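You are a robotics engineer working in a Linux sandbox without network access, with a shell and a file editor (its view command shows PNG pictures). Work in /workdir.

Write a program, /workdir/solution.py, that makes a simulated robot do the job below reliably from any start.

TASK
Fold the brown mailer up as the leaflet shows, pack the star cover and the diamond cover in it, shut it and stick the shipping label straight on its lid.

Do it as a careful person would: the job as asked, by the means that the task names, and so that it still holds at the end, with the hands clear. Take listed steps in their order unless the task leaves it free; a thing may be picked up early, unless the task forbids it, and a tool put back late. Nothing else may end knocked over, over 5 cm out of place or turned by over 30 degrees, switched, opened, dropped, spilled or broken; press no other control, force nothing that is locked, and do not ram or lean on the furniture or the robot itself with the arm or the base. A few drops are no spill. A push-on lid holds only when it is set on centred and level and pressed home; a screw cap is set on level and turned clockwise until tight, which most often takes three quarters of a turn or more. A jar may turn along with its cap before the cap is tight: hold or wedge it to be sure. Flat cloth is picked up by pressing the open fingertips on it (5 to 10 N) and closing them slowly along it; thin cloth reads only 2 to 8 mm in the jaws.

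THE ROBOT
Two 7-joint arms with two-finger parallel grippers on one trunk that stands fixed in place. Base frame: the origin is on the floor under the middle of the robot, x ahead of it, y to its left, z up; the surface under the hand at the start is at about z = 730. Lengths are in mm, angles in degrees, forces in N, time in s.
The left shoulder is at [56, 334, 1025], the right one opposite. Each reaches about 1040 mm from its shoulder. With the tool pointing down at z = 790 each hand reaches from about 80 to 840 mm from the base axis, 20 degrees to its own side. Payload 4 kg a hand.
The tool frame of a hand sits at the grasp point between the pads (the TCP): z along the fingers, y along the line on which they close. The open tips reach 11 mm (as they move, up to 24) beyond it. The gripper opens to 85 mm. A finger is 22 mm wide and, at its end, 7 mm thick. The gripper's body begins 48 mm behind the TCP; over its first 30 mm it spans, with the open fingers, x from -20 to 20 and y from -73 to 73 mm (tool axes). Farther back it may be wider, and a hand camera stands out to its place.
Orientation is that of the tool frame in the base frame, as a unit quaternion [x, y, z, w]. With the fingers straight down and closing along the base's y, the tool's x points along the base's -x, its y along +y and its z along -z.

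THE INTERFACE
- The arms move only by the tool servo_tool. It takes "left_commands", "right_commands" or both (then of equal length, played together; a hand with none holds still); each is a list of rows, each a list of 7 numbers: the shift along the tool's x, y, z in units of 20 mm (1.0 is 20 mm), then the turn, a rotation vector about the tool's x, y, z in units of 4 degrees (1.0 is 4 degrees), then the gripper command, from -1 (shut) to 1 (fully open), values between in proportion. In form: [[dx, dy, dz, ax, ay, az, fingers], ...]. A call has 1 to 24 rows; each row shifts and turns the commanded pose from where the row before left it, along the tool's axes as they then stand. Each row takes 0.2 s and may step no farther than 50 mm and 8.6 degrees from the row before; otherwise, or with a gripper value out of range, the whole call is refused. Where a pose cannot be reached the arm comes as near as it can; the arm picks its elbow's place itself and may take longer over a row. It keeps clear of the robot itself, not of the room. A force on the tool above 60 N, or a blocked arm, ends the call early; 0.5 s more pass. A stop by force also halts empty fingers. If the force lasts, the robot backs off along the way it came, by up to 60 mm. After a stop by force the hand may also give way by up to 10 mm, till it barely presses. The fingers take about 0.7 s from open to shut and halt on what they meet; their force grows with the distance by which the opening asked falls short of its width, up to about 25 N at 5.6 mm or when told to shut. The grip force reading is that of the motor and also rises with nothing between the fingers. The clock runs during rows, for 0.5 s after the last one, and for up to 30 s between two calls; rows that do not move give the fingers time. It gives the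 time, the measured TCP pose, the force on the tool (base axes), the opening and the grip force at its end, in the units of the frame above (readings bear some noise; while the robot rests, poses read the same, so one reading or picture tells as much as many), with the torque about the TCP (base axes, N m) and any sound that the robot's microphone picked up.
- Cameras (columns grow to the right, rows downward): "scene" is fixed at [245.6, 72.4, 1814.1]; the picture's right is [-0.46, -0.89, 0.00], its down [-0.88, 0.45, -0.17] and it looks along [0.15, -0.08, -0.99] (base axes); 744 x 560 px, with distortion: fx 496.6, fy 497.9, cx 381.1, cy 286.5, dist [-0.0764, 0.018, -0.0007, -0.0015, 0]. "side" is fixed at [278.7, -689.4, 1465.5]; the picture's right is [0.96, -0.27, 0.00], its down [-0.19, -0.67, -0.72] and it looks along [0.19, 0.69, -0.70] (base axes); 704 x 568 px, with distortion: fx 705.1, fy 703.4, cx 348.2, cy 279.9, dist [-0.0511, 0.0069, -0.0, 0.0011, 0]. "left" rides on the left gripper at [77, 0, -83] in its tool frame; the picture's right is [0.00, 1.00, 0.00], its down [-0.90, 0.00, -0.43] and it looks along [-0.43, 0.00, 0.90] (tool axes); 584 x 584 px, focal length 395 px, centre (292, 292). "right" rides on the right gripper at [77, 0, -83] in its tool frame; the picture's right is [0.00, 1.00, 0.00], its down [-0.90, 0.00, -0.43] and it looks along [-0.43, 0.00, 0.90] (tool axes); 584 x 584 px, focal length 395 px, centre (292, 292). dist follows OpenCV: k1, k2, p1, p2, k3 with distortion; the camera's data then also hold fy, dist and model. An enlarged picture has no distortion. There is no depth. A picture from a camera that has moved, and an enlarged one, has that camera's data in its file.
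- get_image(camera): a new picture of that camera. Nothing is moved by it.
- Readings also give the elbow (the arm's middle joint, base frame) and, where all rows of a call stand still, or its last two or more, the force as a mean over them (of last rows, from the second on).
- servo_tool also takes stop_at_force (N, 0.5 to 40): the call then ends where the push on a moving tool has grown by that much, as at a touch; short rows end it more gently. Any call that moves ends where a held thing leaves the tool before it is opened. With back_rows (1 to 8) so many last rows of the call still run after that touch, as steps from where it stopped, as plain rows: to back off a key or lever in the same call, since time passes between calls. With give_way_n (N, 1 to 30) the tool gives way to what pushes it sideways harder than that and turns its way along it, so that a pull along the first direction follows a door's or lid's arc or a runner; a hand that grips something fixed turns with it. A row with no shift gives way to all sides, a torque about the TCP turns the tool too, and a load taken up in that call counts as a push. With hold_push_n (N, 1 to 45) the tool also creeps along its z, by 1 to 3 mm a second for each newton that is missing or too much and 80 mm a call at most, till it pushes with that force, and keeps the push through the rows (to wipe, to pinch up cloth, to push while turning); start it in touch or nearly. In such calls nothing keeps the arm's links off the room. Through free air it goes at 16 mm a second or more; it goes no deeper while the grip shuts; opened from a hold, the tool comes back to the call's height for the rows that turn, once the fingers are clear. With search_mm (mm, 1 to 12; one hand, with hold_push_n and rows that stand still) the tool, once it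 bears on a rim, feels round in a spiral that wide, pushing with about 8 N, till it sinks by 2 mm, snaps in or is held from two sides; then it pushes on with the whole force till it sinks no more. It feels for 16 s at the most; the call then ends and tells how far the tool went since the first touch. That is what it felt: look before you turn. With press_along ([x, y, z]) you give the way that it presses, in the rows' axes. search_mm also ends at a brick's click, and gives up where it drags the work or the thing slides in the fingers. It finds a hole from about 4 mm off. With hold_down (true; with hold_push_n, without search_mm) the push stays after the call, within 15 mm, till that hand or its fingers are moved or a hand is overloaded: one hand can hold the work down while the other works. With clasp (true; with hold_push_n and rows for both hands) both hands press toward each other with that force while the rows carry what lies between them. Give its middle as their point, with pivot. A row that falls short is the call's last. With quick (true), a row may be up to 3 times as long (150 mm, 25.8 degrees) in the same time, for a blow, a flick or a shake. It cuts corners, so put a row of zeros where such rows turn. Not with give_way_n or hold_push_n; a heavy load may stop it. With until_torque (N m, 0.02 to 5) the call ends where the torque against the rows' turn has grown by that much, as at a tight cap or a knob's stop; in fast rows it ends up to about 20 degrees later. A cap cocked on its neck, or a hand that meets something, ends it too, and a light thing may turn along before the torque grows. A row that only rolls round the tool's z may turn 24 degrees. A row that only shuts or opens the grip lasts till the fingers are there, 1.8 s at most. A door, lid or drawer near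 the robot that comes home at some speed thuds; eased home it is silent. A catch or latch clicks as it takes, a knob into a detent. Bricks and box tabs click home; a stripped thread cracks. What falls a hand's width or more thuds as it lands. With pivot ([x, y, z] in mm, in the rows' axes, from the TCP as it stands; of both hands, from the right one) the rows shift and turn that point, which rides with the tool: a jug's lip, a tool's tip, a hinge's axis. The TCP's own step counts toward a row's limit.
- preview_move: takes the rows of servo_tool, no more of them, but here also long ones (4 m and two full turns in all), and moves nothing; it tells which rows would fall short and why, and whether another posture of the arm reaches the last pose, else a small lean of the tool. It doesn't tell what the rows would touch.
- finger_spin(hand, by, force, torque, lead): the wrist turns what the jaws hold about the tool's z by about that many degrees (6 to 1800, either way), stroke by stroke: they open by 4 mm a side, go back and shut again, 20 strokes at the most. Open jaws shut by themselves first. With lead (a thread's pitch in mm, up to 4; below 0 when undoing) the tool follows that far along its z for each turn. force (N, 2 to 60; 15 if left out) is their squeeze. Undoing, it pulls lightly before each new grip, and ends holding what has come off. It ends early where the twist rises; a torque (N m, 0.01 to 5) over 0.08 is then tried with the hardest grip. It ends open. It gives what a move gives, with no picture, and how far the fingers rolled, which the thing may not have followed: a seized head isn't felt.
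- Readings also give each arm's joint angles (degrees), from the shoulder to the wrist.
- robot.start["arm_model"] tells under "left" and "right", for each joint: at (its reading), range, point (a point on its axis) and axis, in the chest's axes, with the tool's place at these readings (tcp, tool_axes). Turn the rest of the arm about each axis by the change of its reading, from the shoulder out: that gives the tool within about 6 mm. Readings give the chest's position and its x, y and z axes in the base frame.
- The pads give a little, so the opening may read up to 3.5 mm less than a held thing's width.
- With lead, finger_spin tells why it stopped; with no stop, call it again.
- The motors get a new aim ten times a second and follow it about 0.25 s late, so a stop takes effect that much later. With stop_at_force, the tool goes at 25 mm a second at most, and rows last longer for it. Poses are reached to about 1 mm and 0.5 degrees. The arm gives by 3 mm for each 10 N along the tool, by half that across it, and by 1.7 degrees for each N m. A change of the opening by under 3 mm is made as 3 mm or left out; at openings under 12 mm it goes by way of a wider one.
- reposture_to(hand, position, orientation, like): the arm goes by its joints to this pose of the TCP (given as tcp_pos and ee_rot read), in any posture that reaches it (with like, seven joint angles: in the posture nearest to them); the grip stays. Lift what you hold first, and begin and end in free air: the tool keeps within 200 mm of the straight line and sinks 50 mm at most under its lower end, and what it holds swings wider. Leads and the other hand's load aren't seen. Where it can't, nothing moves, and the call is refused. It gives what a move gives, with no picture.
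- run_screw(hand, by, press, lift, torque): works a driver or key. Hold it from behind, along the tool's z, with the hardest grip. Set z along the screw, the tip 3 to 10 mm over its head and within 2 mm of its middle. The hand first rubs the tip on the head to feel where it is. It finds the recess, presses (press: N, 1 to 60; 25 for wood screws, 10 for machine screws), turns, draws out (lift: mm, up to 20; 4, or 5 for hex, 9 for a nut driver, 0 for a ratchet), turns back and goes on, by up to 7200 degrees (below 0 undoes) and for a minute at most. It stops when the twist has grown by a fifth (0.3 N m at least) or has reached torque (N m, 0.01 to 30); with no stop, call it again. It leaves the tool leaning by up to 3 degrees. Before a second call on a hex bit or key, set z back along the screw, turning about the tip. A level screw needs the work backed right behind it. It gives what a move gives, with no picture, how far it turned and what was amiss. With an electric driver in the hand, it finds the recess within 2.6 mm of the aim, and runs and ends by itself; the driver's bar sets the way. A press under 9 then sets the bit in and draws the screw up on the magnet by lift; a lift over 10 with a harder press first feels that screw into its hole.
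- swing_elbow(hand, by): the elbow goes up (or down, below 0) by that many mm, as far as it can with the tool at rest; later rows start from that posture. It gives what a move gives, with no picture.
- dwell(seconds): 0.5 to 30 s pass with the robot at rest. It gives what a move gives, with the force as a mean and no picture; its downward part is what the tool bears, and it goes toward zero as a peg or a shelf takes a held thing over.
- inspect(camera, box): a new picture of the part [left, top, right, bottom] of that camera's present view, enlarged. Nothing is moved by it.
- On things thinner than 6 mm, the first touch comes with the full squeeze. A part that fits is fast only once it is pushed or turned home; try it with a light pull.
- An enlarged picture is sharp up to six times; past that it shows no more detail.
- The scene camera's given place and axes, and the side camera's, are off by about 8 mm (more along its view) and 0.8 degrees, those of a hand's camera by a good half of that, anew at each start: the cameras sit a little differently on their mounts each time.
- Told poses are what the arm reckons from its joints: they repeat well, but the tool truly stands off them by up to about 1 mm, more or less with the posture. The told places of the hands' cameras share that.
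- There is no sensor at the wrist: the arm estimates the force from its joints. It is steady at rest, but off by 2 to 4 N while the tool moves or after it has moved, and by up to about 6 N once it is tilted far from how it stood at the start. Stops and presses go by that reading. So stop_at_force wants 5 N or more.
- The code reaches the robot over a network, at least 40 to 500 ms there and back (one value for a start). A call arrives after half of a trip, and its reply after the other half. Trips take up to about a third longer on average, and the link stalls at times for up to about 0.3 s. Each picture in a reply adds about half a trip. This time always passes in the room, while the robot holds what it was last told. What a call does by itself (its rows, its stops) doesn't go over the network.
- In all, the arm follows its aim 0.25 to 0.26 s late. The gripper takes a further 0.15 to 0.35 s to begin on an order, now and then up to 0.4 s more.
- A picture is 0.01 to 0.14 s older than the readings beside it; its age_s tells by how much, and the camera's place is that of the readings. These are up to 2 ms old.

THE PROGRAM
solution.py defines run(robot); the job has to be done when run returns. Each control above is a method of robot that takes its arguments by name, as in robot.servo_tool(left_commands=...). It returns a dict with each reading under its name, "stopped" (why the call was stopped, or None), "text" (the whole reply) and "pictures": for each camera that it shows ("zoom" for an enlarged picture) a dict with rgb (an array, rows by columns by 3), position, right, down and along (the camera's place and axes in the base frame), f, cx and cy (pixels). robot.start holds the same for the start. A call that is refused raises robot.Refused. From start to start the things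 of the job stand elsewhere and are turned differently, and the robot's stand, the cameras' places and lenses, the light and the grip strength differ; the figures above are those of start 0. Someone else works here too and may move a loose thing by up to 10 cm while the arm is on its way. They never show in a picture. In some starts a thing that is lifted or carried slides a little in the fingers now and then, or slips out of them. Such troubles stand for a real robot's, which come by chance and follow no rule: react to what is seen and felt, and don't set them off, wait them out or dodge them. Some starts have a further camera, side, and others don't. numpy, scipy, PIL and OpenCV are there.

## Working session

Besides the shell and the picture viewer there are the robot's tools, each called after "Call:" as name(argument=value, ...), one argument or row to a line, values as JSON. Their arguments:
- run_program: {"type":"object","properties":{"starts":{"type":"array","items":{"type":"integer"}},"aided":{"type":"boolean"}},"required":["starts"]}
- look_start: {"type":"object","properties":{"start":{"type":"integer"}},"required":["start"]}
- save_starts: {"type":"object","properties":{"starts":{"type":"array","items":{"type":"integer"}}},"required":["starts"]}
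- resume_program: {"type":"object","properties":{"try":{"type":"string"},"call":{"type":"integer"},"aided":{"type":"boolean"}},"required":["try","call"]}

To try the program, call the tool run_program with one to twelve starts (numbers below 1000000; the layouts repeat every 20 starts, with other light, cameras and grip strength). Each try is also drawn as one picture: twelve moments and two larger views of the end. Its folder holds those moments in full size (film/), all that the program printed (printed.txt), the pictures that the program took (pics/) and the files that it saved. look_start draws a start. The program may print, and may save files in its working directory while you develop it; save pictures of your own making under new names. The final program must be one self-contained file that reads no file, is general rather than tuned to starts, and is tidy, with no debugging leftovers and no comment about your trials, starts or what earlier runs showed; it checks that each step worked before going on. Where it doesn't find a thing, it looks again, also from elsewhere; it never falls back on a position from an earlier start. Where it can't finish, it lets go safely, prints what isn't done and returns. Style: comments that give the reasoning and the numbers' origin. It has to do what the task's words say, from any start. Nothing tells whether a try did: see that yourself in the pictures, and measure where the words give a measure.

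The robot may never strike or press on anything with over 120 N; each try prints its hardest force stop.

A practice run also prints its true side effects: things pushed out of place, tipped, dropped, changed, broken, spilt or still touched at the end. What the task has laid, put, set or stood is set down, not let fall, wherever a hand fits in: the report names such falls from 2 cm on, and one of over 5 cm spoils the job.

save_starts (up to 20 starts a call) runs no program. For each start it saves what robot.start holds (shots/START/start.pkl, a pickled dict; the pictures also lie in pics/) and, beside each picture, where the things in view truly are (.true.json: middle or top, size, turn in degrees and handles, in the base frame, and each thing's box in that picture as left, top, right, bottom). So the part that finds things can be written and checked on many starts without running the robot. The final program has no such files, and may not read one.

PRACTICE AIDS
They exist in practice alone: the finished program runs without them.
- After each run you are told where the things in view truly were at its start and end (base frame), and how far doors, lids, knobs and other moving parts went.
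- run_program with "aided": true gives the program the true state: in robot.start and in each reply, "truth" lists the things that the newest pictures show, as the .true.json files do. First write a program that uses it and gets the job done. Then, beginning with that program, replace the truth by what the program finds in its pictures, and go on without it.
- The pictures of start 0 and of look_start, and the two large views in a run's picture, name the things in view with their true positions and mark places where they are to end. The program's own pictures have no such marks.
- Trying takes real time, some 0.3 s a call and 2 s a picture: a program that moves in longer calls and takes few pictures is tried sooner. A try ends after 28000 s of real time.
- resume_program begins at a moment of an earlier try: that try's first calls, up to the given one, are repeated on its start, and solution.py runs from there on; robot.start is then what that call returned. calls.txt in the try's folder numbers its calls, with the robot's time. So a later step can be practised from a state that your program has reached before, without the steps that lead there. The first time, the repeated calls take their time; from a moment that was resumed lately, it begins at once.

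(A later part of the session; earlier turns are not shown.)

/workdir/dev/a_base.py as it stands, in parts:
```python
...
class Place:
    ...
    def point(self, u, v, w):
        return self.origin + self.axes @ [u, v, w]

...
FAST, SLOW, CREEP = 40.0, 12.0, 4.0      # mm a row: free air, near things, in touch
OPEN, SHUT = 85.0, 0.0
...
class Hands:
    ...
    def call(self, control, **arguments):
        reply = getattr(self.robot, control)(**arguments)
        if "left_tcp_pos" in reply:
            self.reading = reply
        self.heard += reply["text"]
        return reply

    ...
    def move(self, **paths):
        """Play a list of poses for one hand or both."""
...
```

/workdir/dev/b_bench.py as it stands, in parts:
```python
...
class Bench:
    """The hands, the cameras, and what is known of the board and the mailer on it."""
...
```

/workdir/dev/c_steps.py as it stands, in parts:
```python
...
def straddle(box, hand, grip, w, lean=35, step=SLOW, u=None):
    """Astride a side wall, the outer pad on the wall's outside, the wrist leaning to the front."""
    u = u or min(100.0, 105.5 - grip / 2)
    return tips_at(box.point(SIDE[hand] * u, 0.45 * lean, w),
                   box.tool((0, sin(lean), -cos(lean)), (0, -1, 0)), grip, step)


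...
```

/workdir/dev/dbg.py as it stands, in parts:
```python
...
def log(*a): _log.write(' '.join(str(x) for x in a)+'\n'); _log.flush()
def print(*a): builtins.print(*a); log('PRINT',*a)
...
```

```bash
cd /workdir; cat runs/043_start3/log.txt | cut -c1-210 | sed -n 1,400p | grep -E 'SEE|===|PRINT|!|stopped|---'
```

```text
=== find the blank 
   SEE 17 calib ag 0.95 err [-0.   0.9]
   SEE 17 board ag 0.92 doubt [0.1 0.2 0. ] err [ 0.   0.7 -0.5]
   SEE 21 ag 0.96 err [0.1 0.7] -0.4
--- step 1 ends at call 21, real 33s q -62,69,-73,110,9,44,89 -68,69,-72,107,7,52,95
=== fold the front and back walls 
   SEE 26 ag 0.97 err [-0.2  0.7] -0.5
   SEE 30 ag 0.93 err [-0.2  0.8] -0.5
  stopped: row 4 (left hand): the held thing left the tool; the commanded p
   SEE 53 ag 0.77 err [-0.7  0.2] -0.4 fw=82 bw=80 l=-19 lw=0/-10 rbe=0/-13
--- step 2 ends at call 53, real 241s q -58,69,-69,100,5,50,94 -61,73,-74,100,12,52,89
=== fold the left ears 
   SEE 57 ag 0.81 err [-1.   0.3] -0.4 rbe=0/-13
  stopped: row 4 (right hand): the held thing left the tool; the commanded 
   SEE 70 ag 0.81 err [0.2 0.8] -0.4 lfe=85 lbe=86 lw=0/-10 rbe=0/-13
--- step 3 ends at call 70, real 327s q -57,70,-71,100,7,49,91 -62,72,-72,98,9,54,92
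=== fold the right ears 
   SEE 74 ag 0.79 err [0.4 0.6] -0.4 lw=0/-10
  stopped: row 4 (left hand): the held thing left the tool; the commanded p
   SEE 87 ag 0.84 err [-0.4  0.8] -0.5 lfe=85/90 lw=0/-10 rfe=90 rbe=90/87
--- step 4 ends at call 87, real 413s q -57,70,-70,100,6,49,92 -63,73,-74,98,12,54,90
=== fold the right side 
   SEE 91 ag 0.80 err [-0.3  0.6] -0.5 lfe=85/90 lw=0/-10
  ! 101 heard: click, click
   SEE 108 ag 0.89 err [0.  0.2] -0.7 fw=91 bw=91 lfe=84/90 lw=0/-10 row=90/90 rwt=90/91 riw=90/88
--- step 5 ends at call 108, real 513s q -57,69,-70,100,5,49,93 -63,77,-79,98,18,56,84
=== fold the left side 
   SEE 112 ag 0.91 err [0. 0.] -0.7
  ! 122 heard: click, click
   SEE 129 ag 0.94 err [0.1 0.3] -0.5 fw=91 bw=89 lw=0/-10 low=90/90 lwt=90/93 liw=90/86
--- step 6 ends at call 129, real 607s q -58,74,-76,99,15,51,84 -62,73,-74,97,12,55,90
=== fold the left wing 
   SEE 133 ag 0.94 err [-0.4 -0.1] -0.4 lw=0/-10
   SEE 151 ag 1.00 err [0.2 0.6] 0.1 l=-10 lfe=84/90 lbe=84/90 lw=89/88
--- step 7 ends at call 151, real 780s q -61,86,-90,102,35,56,66 -64,72,-74,101,12,53,90
=== fold the right wing 
   SEE 155 ag 1.00 err [0.3 0.4] -0.0 lfe=84/90 lbe=84/90
   SEE 173 ag 1.00 err [-0.3  0.4] -0.6 l=-10 rw=87/87
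--- step 8 ends at call 173, real 945s q -61,86,-91,102,35,56,66 -64,74,-76,102,14,52,86
=== fold the tuck flap 
   SEE 177 ag 1.00 err [-0.   0.1] -0.8 lfe=84/90 lbe=83/90
   SEE 192 ag 0.99 err [0.2 0.1] 0.1 l=-16 tf=57
--- step 9 ends at call 192, real 1056s q -61,86,-90,102,35,56,66 -63,71,-73,101,10,53,91
=== pack the first cover 
   SEE 194 covers star [0.  2.7] 0.0 diam [2.  1.7] 0.0
   SEE 196 covers star [1.  2.7] 0.0
   SEE 203 ag 1.00 err [0.4 0.1] -0.0 lfe=83/90 lbe=84/90
   SEE 211 ag 0.99 err [-0.2  0.4] -0.4 lfe=84/90 lbe=84/90
--- step 10 ends at call 211, real 1099s q -60,93,-97,102,44,61,59 -63,72,-73,101,10,52,91
=== pack the second cover 
   SEE 213 covers diam [2.  1.7] 0.0
   SEE 215 covers diam [2.  2.7] 0.0
   SEE 222 ag 1.00 err [-0.   0.6] -0.6 lfe=83/90 lbe=84/90
   SEE 230 ag 0.99 err [-0.2  0.7] -0.6 lfe=84/90
--- step 11 ends at call 230, real 1138s q -59,94,-100,101,47,64,56 -63,72,-73,101,10,52,91
=== shut the lid 
   SEE 234 ag 1.00 err [-0.4  0.6] -0.6 lfe=84/90 lbe=84/90
  stopped: row 7 (right hand): the held thing left the tool; the commanded 
   SEE 249 ag 0.99 err [0.5 0.9] -0.5 l=85 tf=90
--- step 12 ends at call 249, real 1225s q -60,94,-100,101,46,64,57 -63,73,-74,101,12,52,90
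=== peel off the label 
   SEE 251 label ag 0.66 doubt [0.4 0.4 0.6] err [-0.8  1.3 -0.4]
   SEE 254 label ag 0.89 doubt [0.3 0.3 0.4] err [-3.7  0.1 -0.5]
--- step 13 ends at call 257, real 1260s q -60,94,-100,101,46,64,57 -66,64,-16,102,-47,84,54
=== stick on the label 
   SEE 261 ag 0.90 err [0.5 0.8] -0.5
   SEE 275 ag 0.99 err [-0.2  0.8] -0.5
--- step 14 ends at call 275, real 1366s q -60,94,-99,102,45,63,57 -52,54,-44,102,-25,57,124
PRINT The mailer is folded, packed, shut and labelled.
```

View /workdir/runs/043_start3/film.png

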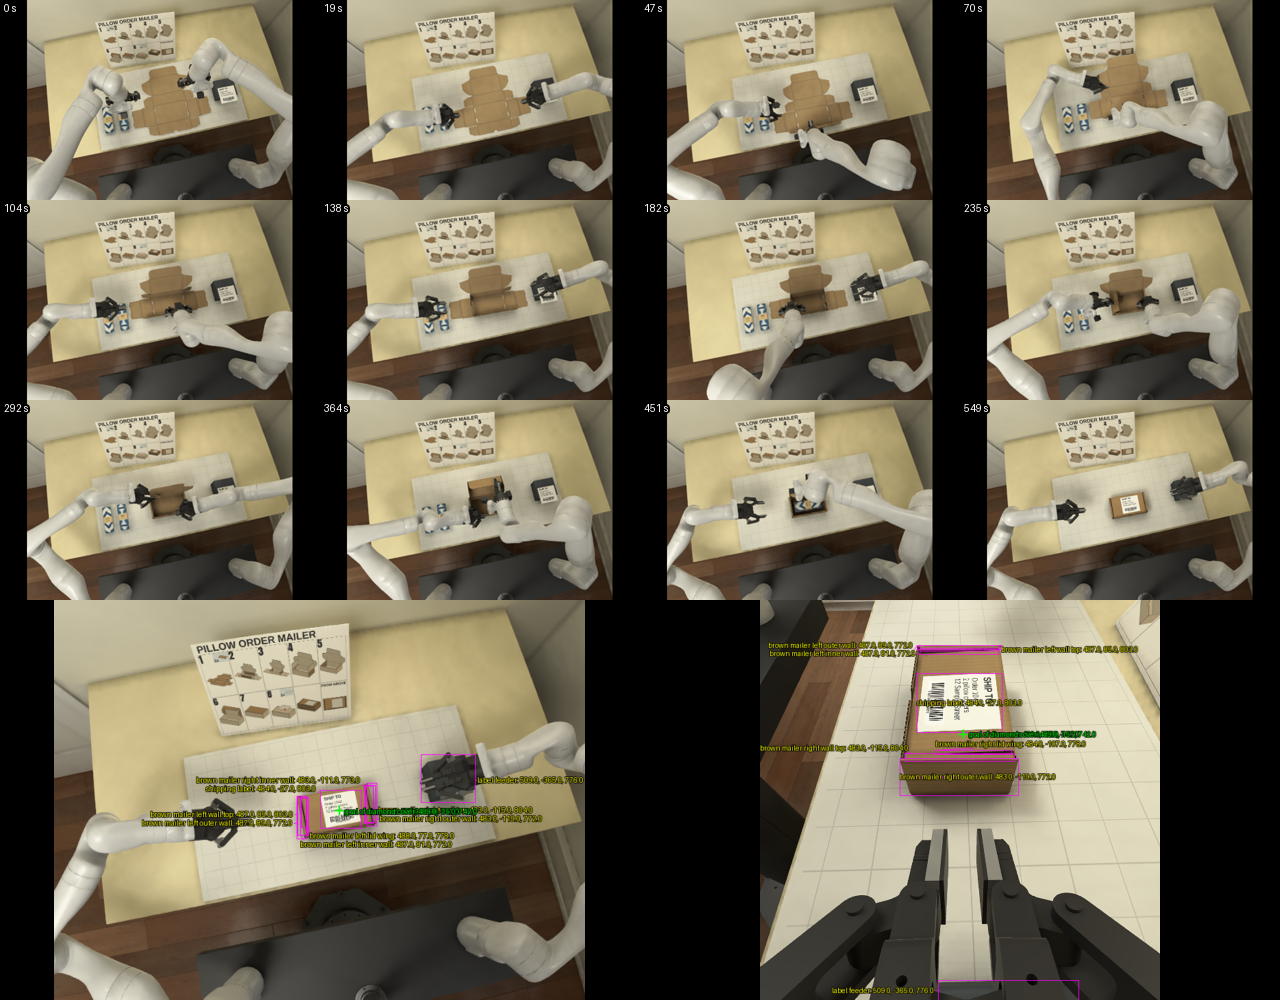

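```bash
cd /workdir; for s in 3 4 5 12; do echo "## $s"; awk '/=== fold the right side/{c++} c==1' runs/043_start$s/log.txt | awk '/=== fold the left side/{exit} {print}' | cut -c1-200 | head -22; done
```

```text
## 3
=== fold the right side 
[88 181s] approach:4 l:d0,0,-1 F-1,-3,-3 w43.9  
   SEE 91 ag 0.80 err [-0.3  0.6] -0.5 lfe=85/90 lw=0/-10
[92 183s] hold_ears:8 l:d1,0,-2 F-1,-1,-1 w43.9  
[93 185s] hold_ears:9 l:d0,0,-2 F-1,-1,-2 w3.1 lbe=90 M=(499,-23,741)-92 
[94 187s] hold_ears:11 l:d3,-1,1 F-1,-2,1 w2.7 bw=92 fw=91 M=(502,-24,741)-93 
[95 189s] fold_side:16 l:d2,0,2 F-1,1,3 w3.1 r:d0,1,0 F-2,3,0 w0.0 low=18 M=(499,-18,773)-94t18 
[96 191s] fold_side:18 r:d0,0,0 F-1,3,0 w0.0  
[97 192s] fold_side:19 l:d2,-1,2 F-3,0,6 w3.1 r:d0,0,0 F0,2,0 w0.0 low=6 riw=5 row=46 rwt=6 M=(500,-23,741)-93 
[98 196s] fold_side:21 r:d1,-1,1 F-2,-2,2 w38.4 rbe=90 riw=12 row=90 rwt=25 M=(500,-23,740)-93 
[99 200s] fold_side:25 r:d0,0,1 F1,0,3 w30.3 riw=89 rwt=66 M=(503,-22,740)-92 
[100 202s] fold_side:32 l:d2,0,3 F-4,0,7 w3.1 r:d-1,0,0 F1,-1,0 w9.2 riw=114 M=(502,-22,740)-92 
  ! 101 heard: click, click
[101 206s] fold_side:33 r:d-1,1,0 F1,-1,0 w14.3 riw=88 rwt=91 
[102 208s] fold_side:40 l:d2,0,3 F-1,-2,-1 w29.9 lbe=85 
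[103 209s] fold_side:40 r:d-1,1,0 F1,-1,0 w30.3  
[104 211s] fold_side:41 l:d0,-1,-2 F0,0,-2 w29.9 r:d-1,0,0 F2,0,0 w30.3  
[105 215s] stand_back:4 l:d1,0,0 F-2,-1,-1 w29.9 r:d0,0,0 F-1,5,2 w30.3  
   SEE 108 ag 0.89 err [0.  0.2] -0.7 fw=91 bw=91 lfe=84/90 lw=0/-10 row=90/90 rwt=90/91 riw=90/88
--- step 5 ends at call 108, real 513s q -57,69,-70,100,5,49,93 -63,77,-79,98,18,56,84
## 4
=== fold the right side 
[88 205s] approach:4 l:d0,0,0 F0,2,-2 w43.5  
   SEE 91 ag 0.80 err [-0.9 -0.5] 0.3 lw=0/-10
[92 208s] hold_ears:8 l:d-1,0,-1 F0,1,-1 w43.5  
[93 210s] hold_ears:9 l:d-1,0,-1 F0,1,-1 w2.7 lbe=90 l=-24 
[94 212s] hold_ears:11 l:d-1,-1,0 F2,-1,2 w2.7 bw=92 fw=92 M=(506,-160,740)-92 L=(520,-502,814)-91 
[95 214s] fold_side:16 l:d-1,0,0 F0,-1,3 w2.7 r:d-1,-1,0 F-1,-1,1 w0.0 low=18 M=(506,-153,773)-92t18 
[96 216s] fold_side:18 r:d-1,0,0 F1,-1,1 w0.0 M=(506,-153,772)-92t18 
[97 217s] fold_side:19 l:d0,0,0 F0,2,4 w3.3 r:d0,0,0 F0,-2,0 w0.0 low=5 riw=5 row=45 rwt=6 M=(507,-159,742)-92t1 
[98 222s] fold_side:21 r:d-1,-1,1 F1,-4,3 w38.4 rbe=90 rfe=90 riw=12 row=90 rwt=25 M=(505,-159,740)-92 
[99 226s] fold_side:25 r:d-1,-1,0 F-1,-1,2 w30.3 riw=80 row=88 rwt=77 M=(507,-159,740)-91 
[100 228s] fold_side:32 r:d-1,0,0 F-2,0,4 w9.3 riw=111 row=90 rwt=69 M=(508,-159,740)-91 
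[101 232s] fold_side:33 r:d-2,0,0 F-1,-1,-2 w14.7 riw=107 rwt=66 M=(508,-161,741)-91t1 
[102 234s] fold_side:32 r:d-1,0,0 F-4,-4,4 w9.3 riw=114 M=(508,-160,740)-91 
[103 237s] fold_side:33 r:d-2,0,0 F0,-2,-1 w14.1 riw=108 M=(508,-160,741)-91 
[104 239s] fold_side:32 r:d-1,0,0 F-1,-1,0 w9.3 riw=116 rwt=64 M=(508,-159,740)-91 
[105 243s] fold_side:33 r:d-1,0,1 F0,-1,-1 w14.4 riw=109 M=(508,-160,741)-91 
PRINT Trying to fold the right side: its tabs did not click home
[106 248s] let_go:7 l:d0,0,0 F1,2,-1 w16.8 r:d-1,0,1 F0,-1,0 w28.8 bw=84 fw=84 lbe=86 lfe=87 riw=93 row=87 rwt=54 M=(454,-180,824)-92t32 
## 5
=== fold the right side 
[175 375s] approach:4 l:d0,2,-1 F0,0,0 w44.0  
   SEE 178 ag 0.82 err [-0.3 -0.6] 0.1 lw=0/-7
[179 379s] hold_ears:8 l:d0,1,0 F-1,1,0 w44.0  
[180 381s] hold_ears:9 l:d0,1,0 F-1,1,0 w2.9 lbe=89 
[181 384s] hold_ears:11 l:d0,0,2 F-1,0,2 w3.2 bw=92 fw=92 lfe=90 M=(503,-138,740)-93 
[182 386s] fold_side:16 l:d1,1,2 F0,2,2 w3.2 r:d0,0,0 F3,1,-2 w0.0 low=18 M=(504,-132,773)-93t18 
[183 388s] fold_side:18 r:d0,-1,0 F1,2,-2 w0.0  
[184 390s] fold_side:19 l:d1,2,2 F-1,2,3 w3.2 r:d-1,-1,0 F1,-1,-3 w0.0 low=6 riw=5 row=43 rwt=6 M=(504,-137,743)-93t1 
[185 394s] fold_side:21 r:d-1,-2,0 F3,-2,-1 w38.4 rfe=90 riw=12 row=90 rwt=25 M=(502,-137,741)-94 
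[186 399s] fold_side:25 r:d0,0,0 F0,-2,2 w30.7 riw=78 row=88 rwt=77 M=(504,-137,740)-93 
[187 401s] fold_side:32 r:d0,0,0 F2,1,2 w9.1 riw=111 row=90 rwt=69 
[188 405s] fold_side:33 r:d0,0,-1 F1,-1,-2 w14.7 riw=108 rwt=67 M=(503,-137,741)-93 
[189 407s] fold_side:32 r:d0,0,-1 F0,-1,-1 w9.1 riw=114 M=(504,-137,740)-93 
[190 410s] fold_side:33 r:d-1,0,0 F0,-1,-2 w14.4 riw=108 rwt=65 M=(504,-138,741)-93 
[191 413s] fold_side:32 r:d-1,0,0 F0,1,-1 w9.1 riw=116 M=(504,-137,740)-93 
[192 416s] fold_side:33 r:d-1,0,1 F0,0,-2 w14.4 riw=109 M=(503,-138,741)-93 
PRINT Trying to fold the right side: its tabs did not click home
[193 422s] let_go:7 l:d0,1,-1 F-2,1,-1 w16.8 r:d-1,0,0 F0,-2,-2 w29.1 bw=84 fw=84 lbe=87 lfe=87 low=8 riw=92 row=87 rwt=54 M=(447,-157,824)-93t33 
## 12
=== fold the right side 
[100 201s] approach:4 l:d1,0,0 F-3,-2,-2 w44.0  
   SEE 103 ag 0.80 err [1.1 0.5] -0.8 lw=0/-12
[104 203s] hold_ears:8 l:d0,0,-1 F-2,0,-2 w44.0  
[105 204s] hold_ears:9 l:d0,0,-1 F-2,0,-2 w2.7 lfe=89 M=(509,87,741)-90 
[106 207s] hold_ears:11 l:d0,-1,4 F-8,1,12 w3.2 bw=92 fw=89 lbe=90 M=(510,87,740)-91 
[107 208s] fold_side:16 l:d2,0,5 F-5,0,9 w2.7 r:d-1,0,0 F-1,2,2 w0.0 low=18 M=(509,92,773)-91t18 
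[108 210s] fold_side:18 l:d2,0,5 F-4,-1,9 w2.7 r:d0,0,-1 F-2,1,1 w0.0 M=(510,92,773)-91t18 
[109 211s] fold_side:19 l:d2,-1,5 F-4,1,6 w2.7 r:d-1,0,0 F-2,3,-1 w0.0 low=6 riw=5 row=46 rwt=6 M=(510,87,741)-91t1 
[110 216s] fold_side:21 l:d3,-1,5 F-2,0,9 w3.2 r:d-1,0,0 F-1,0,1 w38.4 rbe=90 rfe=90 riw=12 row=90 rwt=28 M=(510,87,740)-91 
[111 219s] fold_side:25 l:d3,0,5 F-2,0,8 w3.2 r:d-2,1,0 F-3,0,-1 w29.9 riw=92 rwt=64 M=(512,88,740)-90 
[112 222s] fold_side:32 r:d-2,0,-1 F-4,0,-2 w9.2 riw=116 M=(512,87,741)-90 
  ! 113 heard: click, click
[113 225s] fold_side:33 r:d-1,1,1 F-2,-2,-2 w13.9 riw=91 rwt=88 M=(512,88,740)-90 
[114 227s] fold_side:40 l:d3,0,5 F-2,-1,-3 w29.9 lbe=88 lfe=87 
[115 228s] fold_side:40 r:d-1,1,0 F-2,-2,-3 w29.9  
[116 230s] fold_side:41 l:d1,0,0 F-1,-1,-2 w29.9 r:d-2,1,1 F-3,-3,-2 w29.9  
[117 234s] stand_back:4 l:d0,0,-1 F-3,-1,-1 w29.9 r:d-1,0,0 F1,3,-2 w29.9  
   SEE 120 ag 0.86 err [ 0.7 -0.2] -0.7 fw=89 bw=90 lw=0/-12 row=90/90 rwt=90/88 riw=90/91
--- step 5 ends at call 120, real 529s q -63,70,-66,88,4,66,101 -52,75,-77,103,18,41,77
```

```bash
cd /workdir/dev; cat x1.py; cat gx.sh; cat log.sh; sed -n 95,104p ../runs/043_start4/calls.txt | cut -c1-250; ls ../runs/043_start4/pics | sed -n 1,12p;  ls ../runs/043_start4/pics | wc -l; du -sh ../runs
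```

```text
def FE():
    t=TH['label feeder']; l=TH['shipping label']; return f"   feeder {I(t['centre'])} t{t.get('tilt')} label {I(l['centre'])} {l['yaw']} t{l.get('tilt')} {I(l.get('foot_top_z'))}"
def off():
    t=TH['label feeder']; l=TH['shipping label']; return abs(t['centre'][0]-l['centre'][0]-37)>5 or l.get('tilt',0)-t.get('tilt',0)>3
def x(H):
    L=Place([471,-365,738.7+75],-90); H.told['right']=label_pinch(L,0,0,SLOW,(0,0,1))
    eye=tips_at(L.point(-120,-10,30),L.tool((cos(10),0,-sin(10)),UP),OPEN)
    H.move(left=[moved(H.told['left'],60*UP),moved(eye,30*UP),eye]); H.call('get_image',camera='left'); show('0',R1); print(FE())
    for v in(-2,-4,-7,-12):
        H.move(right=[label_pinch(L,0,SHUT,CREEP,(0,v,1))]); show(f'pull {v}',R1); print(FE())
    H.call('get_image',camera='left')
    if off(): return
    H.move(right=[label_pinch(L,0,SHUT,CREEP,(0,0,1))])
    for u in(14,28,42):
        H.grip('right',16); t=TH['label feeder']; L=Place([*t['centre'][:2],813.7],t['yaw']).shifted(0,-38)
        H.move(right=[label_pinch(L,0,16,CREEP,(u,-25,0)),label_pinch(L,0,16,CREEP,(u,0,1))]); H.grip('right',0); show(f'u {u}',R1)
        for a,v,w in((2,0,3),(5,0,5),(8,0.5,8),(12,1,12),(16,1.5,17)):
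            H.move(right=[label_pinch(L,a,SHUT,CREEP,(u,v,w))]); show(f'{w}',R1); print(FE())
        H.call('get_image',camera='left')
        if off(): return
        H.move(right=[label_pinch(L,0,SHUT,CREEP,(u,0,1))])
STAGES=[x]
#!/bin/bash
# gx.sh file call0 : one-off experiment
cd /workdir/dev
( cat a_base.py c_steps.py dbg.py e1.py $1 run_dev.py; echo "FIRST,LAST=0,9"; echo "CALL0=$2; TOLD=None" ) > ../solution.py
python3 -m py_compile ../solution.py
#!/bin/bash
rm -f /tmp/a.png; cd /workdir; for d in $(ls -d runs/*|tail -${1:-1}); do echo $d; cat $d/log.txt; done; date +%T
d=$(ls -d runs/*|tail -1); f=$(ls $d/pics/*.png 2>/dev/null | grep -v /000_); [ -n "$f" ] && python3 dev/mont.py ${2:-3} ${3:-400} $f
95 213.7 s servo_tool
96 215.6 s servo_tool
97 217.3 s servo_tool
98 221.8 s servo_tool
99 225.7 s servo_tool
100 228.1 s servo_tool
101 231.8 s servo_tool
102 233.8 s servo_tool
103 237.4 s servo_tool
104 239.3 s servo_tool
000_left.json
000_left.png
000_right.json
000_right.png
000_scene.json
000_scene.png
000_side.json
000_side.png
004_scene.json
004_scene.png
006_left.json
006_left.png
96
526M	../runs
```

```bash
cd /workdir; for s in 3 7 12; do echo "## $s"; awk '/=== fold the left side/{c++} c==1' runs/043_start$s/log.txt | grep -E 'fold_side:(21|25|32|33)|click' | cut -c1-200 | head -12; done; echo; awk '/=== fold the right side/{c++} c==1' runs/043_start7/log.txt | grep -E 'fold_side:(21|25|32|33)|click' | head -5
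```

```text
## 3
[119 235s] fold_side:21 l:d-1,2,0 F-2,3,0 w38.4 r:d0,0,3 F2,0,8 w9.5 lbe=90 liw=12 low=90 lwt=27 M=(503,-21,741)-92 
[120 238s] fold_side:25 l:d-1,0,0 F-3,-2,0 w30.3 liw=56 lwt=98 M=(505,-22,740)-93 
[121 240s] fold_side:32 l:d-2,1,2 F-4,-2,2 w9.2 liw=109 lwt=71 M=(505,-21,740)-93 
  ! 122 heard: click, click
[122 244s] fold_side:33 l:d-2,0,-1 F0,0,-4 w14.3 r:d1,0,3 F3,1,8 w9.5 liw=86 lwt=93 M=(504,-21,740)-93 
## 7
[120 264s] fold_side:21 l:d0,1,1 F0,3,2 w38.4 lbe=90 liw=12 low=90 lwt=26 M=(509,6,742)-91t1 
[121 269s] fold_side:25 l:d-1,0,1 F0,0,4 w29.6 liw=56 lwt=99 M=(511,5,741)-92 
[122 271s] fold_side:32 l:d-1,1,3 F-1,-1,9 w9.7 liw=109 lwt=71 M=(511,5,740)-92 
  ! 123 heard: click, click
[123 275s] fold_side:33 l:d-1,0,0 F-1,0,1 w14.7 liw=86 lwt=93 M=(511,5,741)-91 
## 12
[131 252s] fold_side:21 l:d1,1,0 F-3,3,0 w38.4 lbe=90 lfe=90 liw=12 low=90 lwt=25 M=(513,88,741)-91 
[132 256s] fold_side:25 l:d1,0,0 F-2,-1,-1 w29.9 liw=55 lwt=99 M=(515,88,741)-91 
[133 258s] fold_side:32 l:d1,1,2 F-3,-1,2 w9.5 liw=109 lwt=71 M=(515,89,740)-91 
  ! 134 heard: click, click
[134 262s] fold_side:33 l:d1,0,0 F-2,0,-2 w13.9 liw=86 lwt=93 

[99 222s] fold_side:21 r:d0,-1,0 F0,-5,0 w38.4 rbe=90 rfe=90 riw=12 row=90 rwt=26 M=(506,4,740)-92 
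[100 226s] fold_side:25 l:d1,1,4 F-2,0,9 w3.1 r:d0,0,-1 F0,1,-1 w30.0 riw=92 rwt=65 M=(508,5,740)-90 
[101 228s] fold_side:32 l:d1,0,3 F-1,-1,8 w3.1 r:d-1,0,-1 F0,6,-3 w9.2 riw=115 M=(508,4,741)-91 
  ! 102 heard: click, click
[102 232s] fold_side:33 r:d0,0,0 F-1,-1,-3 w14.1 riw=88 rwt=91 M=(508,4,740)-91 D=(586,379,748)-90 
```

```bash
cd /workdir/dev; cat > gx.sh <<'E'
#!/bin/bash
# gx.sh file runfolder stage call0 : one-off experiment x(bench) resumed at call0 with the state of that stage
cd /workdir/dev
( cat a_base.py b_model.py b_vision.py b_bench.py c_steps.py d_job.py dbg.py; echo "CALL0=0; STATE=None"; [ -n "$3" ] && cat ../runs/$2*/stage$3.txt; [ -n "$4" ] && echo "CALL0=$4"; cat $1
cat <<'P'
NS=[0]
def snap(b,*cams):
    for c in cams:
        p=b.hands.reading['pictures'].get(c) or b.hands.call('get_image',camera=c)['pictures'][c]
        NS[0]+=1; cv2.imwrite(f'x{NS[0]:02d}_{c}.png',p['rgb'][...,::-1])
def zoomsnap(b,cam,pt,half):
    p=b.hands.robot.start['pictures'].get(cam) or b.hands.call('get_image',camera=cam)['pictures'][cam]; b.hands.robot.start['pictures'][cam]=p
    s=(np.array(pt)-p['position'])@np.column_stack([p[n] for n in('right','down','along')]); c=np.array([p['cx'],p['cy']])+p['f']*s[:2]/s[2]; h=half*p['f']/s[2]
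    NS[0]+=1; cv2.imwrite(f'x{NS[0]:02d}_{cam}.png',b.hands.call('inspect',camera=cam,box=[int(x) for x in(*(c-h),*(c+h))])['pictures']['zoom']['rgb'][...,::-1])
def run(robot):
    b=Bench(robot)
    try: x(b)
    except Exception: print(traceback.format_exc()[-900:])
P
) > ../solution.py
python3 -m py_compile ../solution.py
E
cat > log.sh <<'E'
#!/bin/bash
rm -f /tmp/a.png; cd /workdir; for d in $(ls -d runs/*|tail -${1:-1}); do echo $d; cut -c1-220 $d/log.txt; done; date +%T
d=$(ls -d runs/*|tail -1); f=$(ls $d/x*.png 2>/dev/null); [ -n "$f" ] && python3 dev/mont.py ${2:-3} ${3:-400} $f
E
cat > x1.py <<'E'
def x(b):
    H=b.hands; hand='right'; box=b.box
    H.told['right']=straddle(box,hand,30,27)
    log(list(H.reading['pictures']))
    H.move(right=[straddle(box, hand, grip, 26) for grip in (25, 20, 15, SHUT, SHUT, SHUT)])
    log(list(H.reading['pictures']))
    zoomsnap(b,'side',box.point(100,0,50),90)
    for w in (22,18,14,10,6,3):
        H.move(right=[straddle(box, hand, SHUT, w, step=CREEP)]); log('   w',w,H.reading['right_wrist_torque'],H.reading['right_gripper_force'])
    zoomsnap(b,'side',box.point(100,0,50),90); snap(b,'right','left')
    for w in (2,0,-3,-5):
        H.move(right=[straddle(box, hand, 14, w)]); log('   w',w,H.reading['right_wrist_torque'])
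    zoomsnap(b,'side',box.point(100,0,50),90); snap(b,'right')
E
./gx.sh x1.py 043_start4 4 99
```

```text
(no output)
```

Call:
resume_program(
  try="043_start4",
  call=99,
  aided=true,
)

```text
start 4: the program ran to its end; ended at 240 s after 19 calls; force stops 0; side effects: po box left front ear is still touched; po box left back ear is still touched; po box right roll is still touched; picture: runs/044_start4/film.png
truly, at the start (base frame, mm): brown mailer middle [499.0, -167.0, 740.0], turned -91.0 degrees; star cover middle [533.0, 123.0, 748.0], turned -91.0 degrees; brown mailer inside top [503.0, -167.0, 742.0], turned -91.0 degrees; diamond cover middle [534.0, 213.0, 748.0], turned -91.0 degrees; shipping label middle [519.0, -502.0, 814.0], turned -91.0 degrees; brown mailer right inner wall middle [497.0, -371.0, 740.0], turned to 0.0 degrees (shut 90.0, open 0.0); brown mailer right wall top middle [497.0, -336.0, 740.0], turned to 0.0 degrees (shut 90.0, open 0.0); label feeder middle [556.0, -502.0, 776.0], turned -91.0 degrees; brown mailer right outer wall middle [498.0, -301.0, 740.0], turned to -0.0 degrees (shut 90.0, open 0.0); brown mailer left inner wall middle [502.0, 38.0, 740.0], turned to 0.0 degrees (shut 90.0, open 0.0); brown mailer left wall top middle [501.0, 3.0, 740.0], turned to 0.0 degrees (shut 90.0, open 0.0); brown mailer right front ear middle [410.0, -291.0, 740.0], turned to -0.0 degrees (shut 90.0, open 0.0); brown mailer left outer wall middle [501.0, -32.0, 740.0], turned to -0.0 degrees (shut 90.0, open 0.0); brown mailer left front ear middle [413.0, -40.0, 740.0], turned to -0.0 degrees (shut 90.0, open 0.0); brown mailer right back ear middle [585.0, -293.0, 740.0], turned to 0.0 degrees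 (shut 90.0, open 0.0); brown mailer left back ear middle [589.0, -42.0, 740.0], turned to 0.0 degrees (shut 90.0, open 0.0)
truly, at the end (base frame, mm): brown mailer middle [508.0, -159.0, 740.0], turned -91.0 degrees; star cover middle [533.0, 123.0, 748.0], turned -91.0 degrees; brown mailer inside top [512.0, -159.0, 742.0], turned -91.0 degrees; diamond cover middle [535.0, 213.0, 748.0], turned -91.0 degrees; shipping label middle [520.0, -502.0, 814.0], turned -91.0 degrees; brown mailer right outer wall middle [505.0, -262.0, 772.0], turned to 89.8 degrees (shut 90.0, open 0.0); brown mailer right inner wall middle [506.0, -255.0, 775.0], turned to 108.8 degrees (shut 90.0, open 0.0); brown mailer left front ear middle [478.0, -58.0, 770.0], turned to 90.1 degrees (shut 90.0, open 0.0); brown mailer right front ear middle [474.0, -258.0, 770.0], turned to 89.6 degrees (shut 90.0, open 0.0); brown mailer right wall top middle [505.0, -259.0, 805.0], turned to 69.9 degrees (shut 90.0, open 0.0); brown mailer left back ear middle [541.0, -60.0, 770.0], turned to 90.2 degrees (shut 90.0, open 0.0); brown mailer left outer wall middle [510.0, -24.0, 743.0], turned to 5.0 degrees (shut 90.0, open 0.0); brown mailer left wall top middle [511.0, 11.0, 746.0], turned to 0.9 degrees (shut 90.0, open 0.0); brown mailer left inner wall middle [512.0, 45.0, 750.0], turned to 1.0 degrees (shut 90.0, open 0.0); brown mailer front wall middle [451.0, -158.0, 772.0], turned to 91.3 degrees (shut 90.0, open 0.0); brown mailer back wall middle [564.0, -160.0, 772.0], turned to 91.4 degrees (shut 90.0, open 0.0)
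truly, parts that move: brown mailer right inner wall turns from 90 (shut) to 0 (open) degrees: 0 at the start, 0 to 110.8 on the way, 108.8 at the end; brown mailer right wall top turns from 90 (shut) to 0 (open) degrees: 0 at the start, 0 to 77 on the way, 69.9 at the end; brown mailer right outer wall turns from 90 (shut) to 0 (open) degrees: -0 at the start, -0 to 90.4 on the way, 89.8 at the end; brown mailer left inner wall turns from 90 (shut) to 0 (open) degrees: 0 at the start, 0 to 1.2 on the way, 1 at the end; brown mailer left wall top turns from 90 (shut) to 0 (open) degrees: 0 at the start, 0 to 1.2 on the way, 0.9 at the end; brown mailer right front ear turns from 90 (shut) to 0 (open) degrees: -0 at the start, -10.1 to 161.4 on the way, 89.6 at the end; brown mailer left outer wall turns from 90 (shut) to 0 (open) degrees: -0 at the start, -0.4 to 18.2 on the way, 5 at the end; brown mailer left front ear turns from 90 (shut) to 0 (open) degrees: -0 at the start, -10 to 163.2 on the way, 90.1 at the end
```

```bash
cd /workdir/dev; ./log.sh 1 3 450
```

```text
runs/044_start4
[]
[101 228s] x:4 r:d-1,0,0 F0,1,3 w9.3 lbe=91 lfe=90 low=5 rbe=90 rfe=90 riw=111 row=90 rwt=69 M=(508,-159,740)-91 S=(533,123,748)-91 D=(535,213,748)-91 L=(520,-502,814)-91 
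[]
[104 230s] x:8 r:d-1,0,4 F-3,0,12 w9.3 M=(507,-159,740)-91 
   w 22 [0.07, 0.29, 0.27] 15.8
[105 230s] x:8 r:d-1,0,8 F-5,-1,20 w9.3  
   w 18 [0.04, 0.16, 0.27] 16.2
[106 232s] x:8 r:d-1,0,10 F-6,0,24 w9.3  
   w 14 [-0.08, -0.38, 0.19] 25.9
[107 233s] x:8 r:d-1,0,14 F-7,-1,32 w9.3 M=(508,-159,740)-91 
   w 10 [-0.09, -0.01, 0.26] 26.0
[108 234s] x:8 r:d-1,0,17 F-9,-2,37 w9.3  
   w 6 [-0.2, -0.22, 0.3] 26.8
[109 235s] x:8 r:d0,0,17 F-8,-3,38 w9.3 fw=91 
   w 3 [-0.05, -0.22, 0.34] 24.9
[113 237s] x:11 r:d-2,-1,12 F-5,-6,30 w14.4 bw=91 riw=109 
   w 2 [0.28, 1.09, 0.5]
[114 238s] x:11 r:d-2,-1,14 F-6,-6,34 w14.4  
   w 0 [0.32, 1.19, 0.56]
[115 239s] x:11 r:d-2,-1,17 F-7,-7,40 w14.4  
   w -3 [0.35, 1.41, 0.54]
[116 240s] x:11 r:d-2,-1,18 F-7,-8,45 w14.4  
   w -5 [0.39, 1.56, 0.57]
22:31:29
```

View /tmp/a.png

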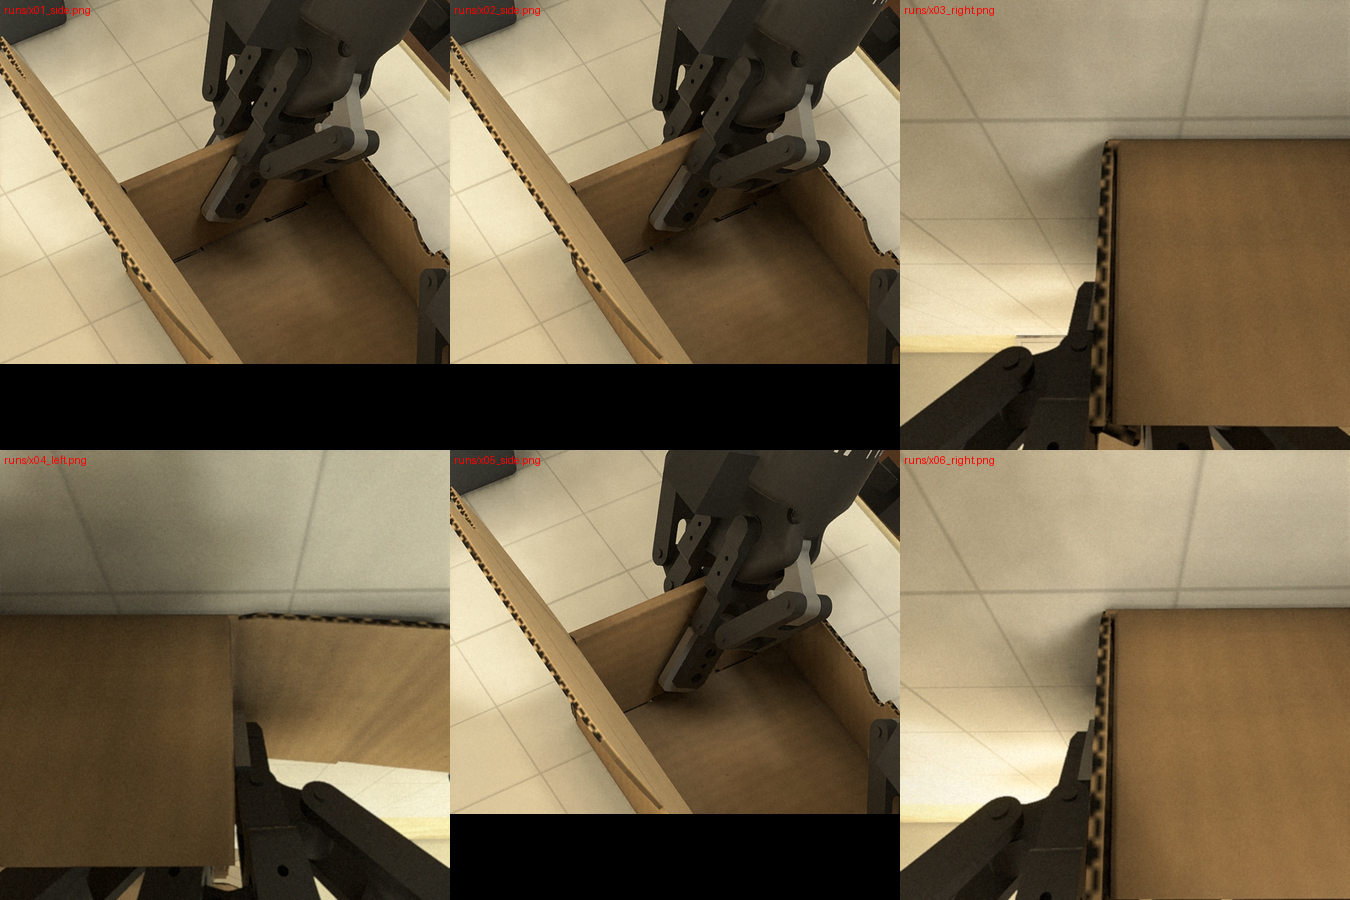

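```bash
cd /workdir/dev
cat > x1.py <<'E'
def x(b):
    H=b.hands; hand='right'; box=b.box
    H.told['right']=straddle(box,hand,30,27)
    T=lambda: log('    ',H.reading['right_wrist_torque'],H.reading['right_gripper_force'])
    H.move(right=[straddle(box, hand, 25, 20),straddle(box, hand, 20, 15)]); T()
    H.move(right=[straddle(box, hand, 15, 13)]*2); T()
    H.move(right=[straddle(box, hand, SHUT, 12)]*3); T()
    for w in (8,4,0,-4):
        H.move(right=[straddle(box, hand, SHUT, w, step=CREEP)]); T()
    H.move(right=[straddle(box, hand, 14, w) for w in (-4.5,-5,-5.5,-6)]); T()
    zoomsnap(b,'side',box.point(100,0,50),90)
E
./gx.sh x1.py 043_start4 4 99
```

```text
(no output)
```

Call:
resume_program(
  try="043_start4",
  call=99,
  aided=true,
)

```text
start 4: the program ran to its end; ended at 235 s after 11 calls; force stops 0; side effects: po box left front ear is still touched; po box left back ear is still touched; po box right roll is still touched; picture: runs/045_start4/film.png
truly, at the start (base frame, mm): brown mailer middle [499.0, -167.0, 740.0], turned -91.0 degrees; star cover middle [533.0, 123.0, 748.0], turned -91.0 degrees; brown mailer inside top [503.0, -167.0, 742.0], turned -91.0 degrees; diamond cover middle [534.0, 213.0, 748.0], turned -91.0 degrees; shipping label middle [519.0, -502.0, 814.0], turned -91.0 degrees; brown mailer right inner wall middle [497.0, -371.0, 740.0], turned to 0.0 degrees (shut 90.0, open 0.0); brown mailer right wall top middle [497.0, -336.0, 740.0], turned to 0.0 degrees (shut 90.0, open 0.0); label feeder middle [556.0, -502.0, 776.0], turned -91.0 degrees; brown mailer right outer wall middle [498.0, -301.0, 740.0], turned to -0.0 degrees (shut 90.0, open 0.0); brown mailer left inner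 wall middle [502.0, 38.0, 740.0], turned to 0.0 degrees (shut 90.0, open 0.0); brown mailer left wall top middle [501.0, 3.0, 740.0], turned to 0.0 degrees (shut 90.0, open 0.0); brown mailer right front ear middle [410.0, -291.0, 740.0], turned to -0.0 degrees (shut 90.0, open 0.0); brown mailer left outer wall middle [501.0, -32.0, 740.0], turned to -0.0 degrees (shut 90.0, open 0.0); brown mailer left front ear middle [413.0, -40.0, 740.0], turned to -0.0 degrees (shut 90.0, open 0.0); brown mailer right back ear middle [585.0, -293.0, 740.0], turned to 0.0 degrees (shut 90.0, open 0.0); brown mailer left back ear middle [589.0, -42.0, 740.0], turned to 0.0 degrees (shut 90.0, open 0.0)
truly, at the end (base frame, mm): brown mailer middle [507.0, -159.0, 740.0], turned -91.0 degrees; star cover middle [533.0, 123.0, 748.0], turned -91.0 degrees; brown mailer inside top [511.0, -159.0, 742.0], turned -91.0 degrees; diamond cover middle [535.0, 213.0, 748.0], turned -91.0 degrees; shipping label middle [520.0, -502.0, 814.0], turned -91.0 degrees; brown mailer right outer wall middle [506.0, -262.0, 772.0], turned to 89.9 degrees (shut 90.0, open 0.0); brown mailer right inner wall middle [506.0, -255.0, 775.0], turned to 109.0 degrees (shut 90.0, open 0.0); brown mailer left front ear middle [478.0, -59.0, 770.0], turned to 89.9 degrees (shut 90.0, open 0.0); brown mailer right front ear middle [474.0, -259.0, 770.0], turned to 89.6 degrees (shut 90.0, open 0.0); brown mailer right wall top middle [506.0, -259.0, 805.0], turned to 69.9 degrees (shut 90.0, open 0.0); brown mailer left back ear middle [541.0, -60.0, 770.0], turned to 90.1 degrees (shut 90.0, open 0.0); brown mailer left outer wall middle [510.0, -24.0, 743.0], turned to 5.0 degrees (shut 90.0, open 0.0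); brown mailer left wall top middle [511.0, 10.0, 746.0], turned to 0.9 degrees (shut 90.0, open 0.0); brown mailer left inner wall middle [511.0, 45.0, 750.0], turned to 1.0 degrees (shut 90.0, open 0.0); brown mailer front wall middle [451.0, -158.0, 772.0], turned to 91.4 degrees (shut 90.0, open 0.0); brown mailer back wall middle [564.0, -160.0, 772.0], turned to 91.3 degrees (shut 90.0, open 0.0)
truly, parts that move: brown mailer right inner wall turns from 90 (shut) to 0 (open) degrees: 0 at the start, 0 to 111.1 on the way, 109 at the end; brown mailer right wall top turns from 90 (shut) to 0 (open) degrees: 0 at the start, 0 to 77 on the way, 69.9 at the end; brown mailer right outer wall turns from 90 (shut) to 0 (open) degrees: -0 at the start, -0 to 90 on the way, 89.9 at the end; brown mailer left inner wall turns from 90 (shut) to 0 (open) degrees: 0 at the start, 0 to 1.1 on the way, 1 at the end; brown mailer left wall top turns from 90 (shut) to 0 (open) degrees: 0 at the start, 0 to 0.9 on the way, 0.9 at the end; brown mailer right front ear turns from 90 (shut) to 0 (open) degrees: -0 at the start, -0 to 89.6 on the way, 89.6 at the end; brown mailer left outer wall turns from 90 (shut) to 0 (open) degrees: -0 at the start, -0 to 5 on the way, 5 at the end; brown mailer left front ear turns from 90 (shut) to 0 (open) degrees: -0 at the start, -0 to 90.5 on the way, 89.9 at the end
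```

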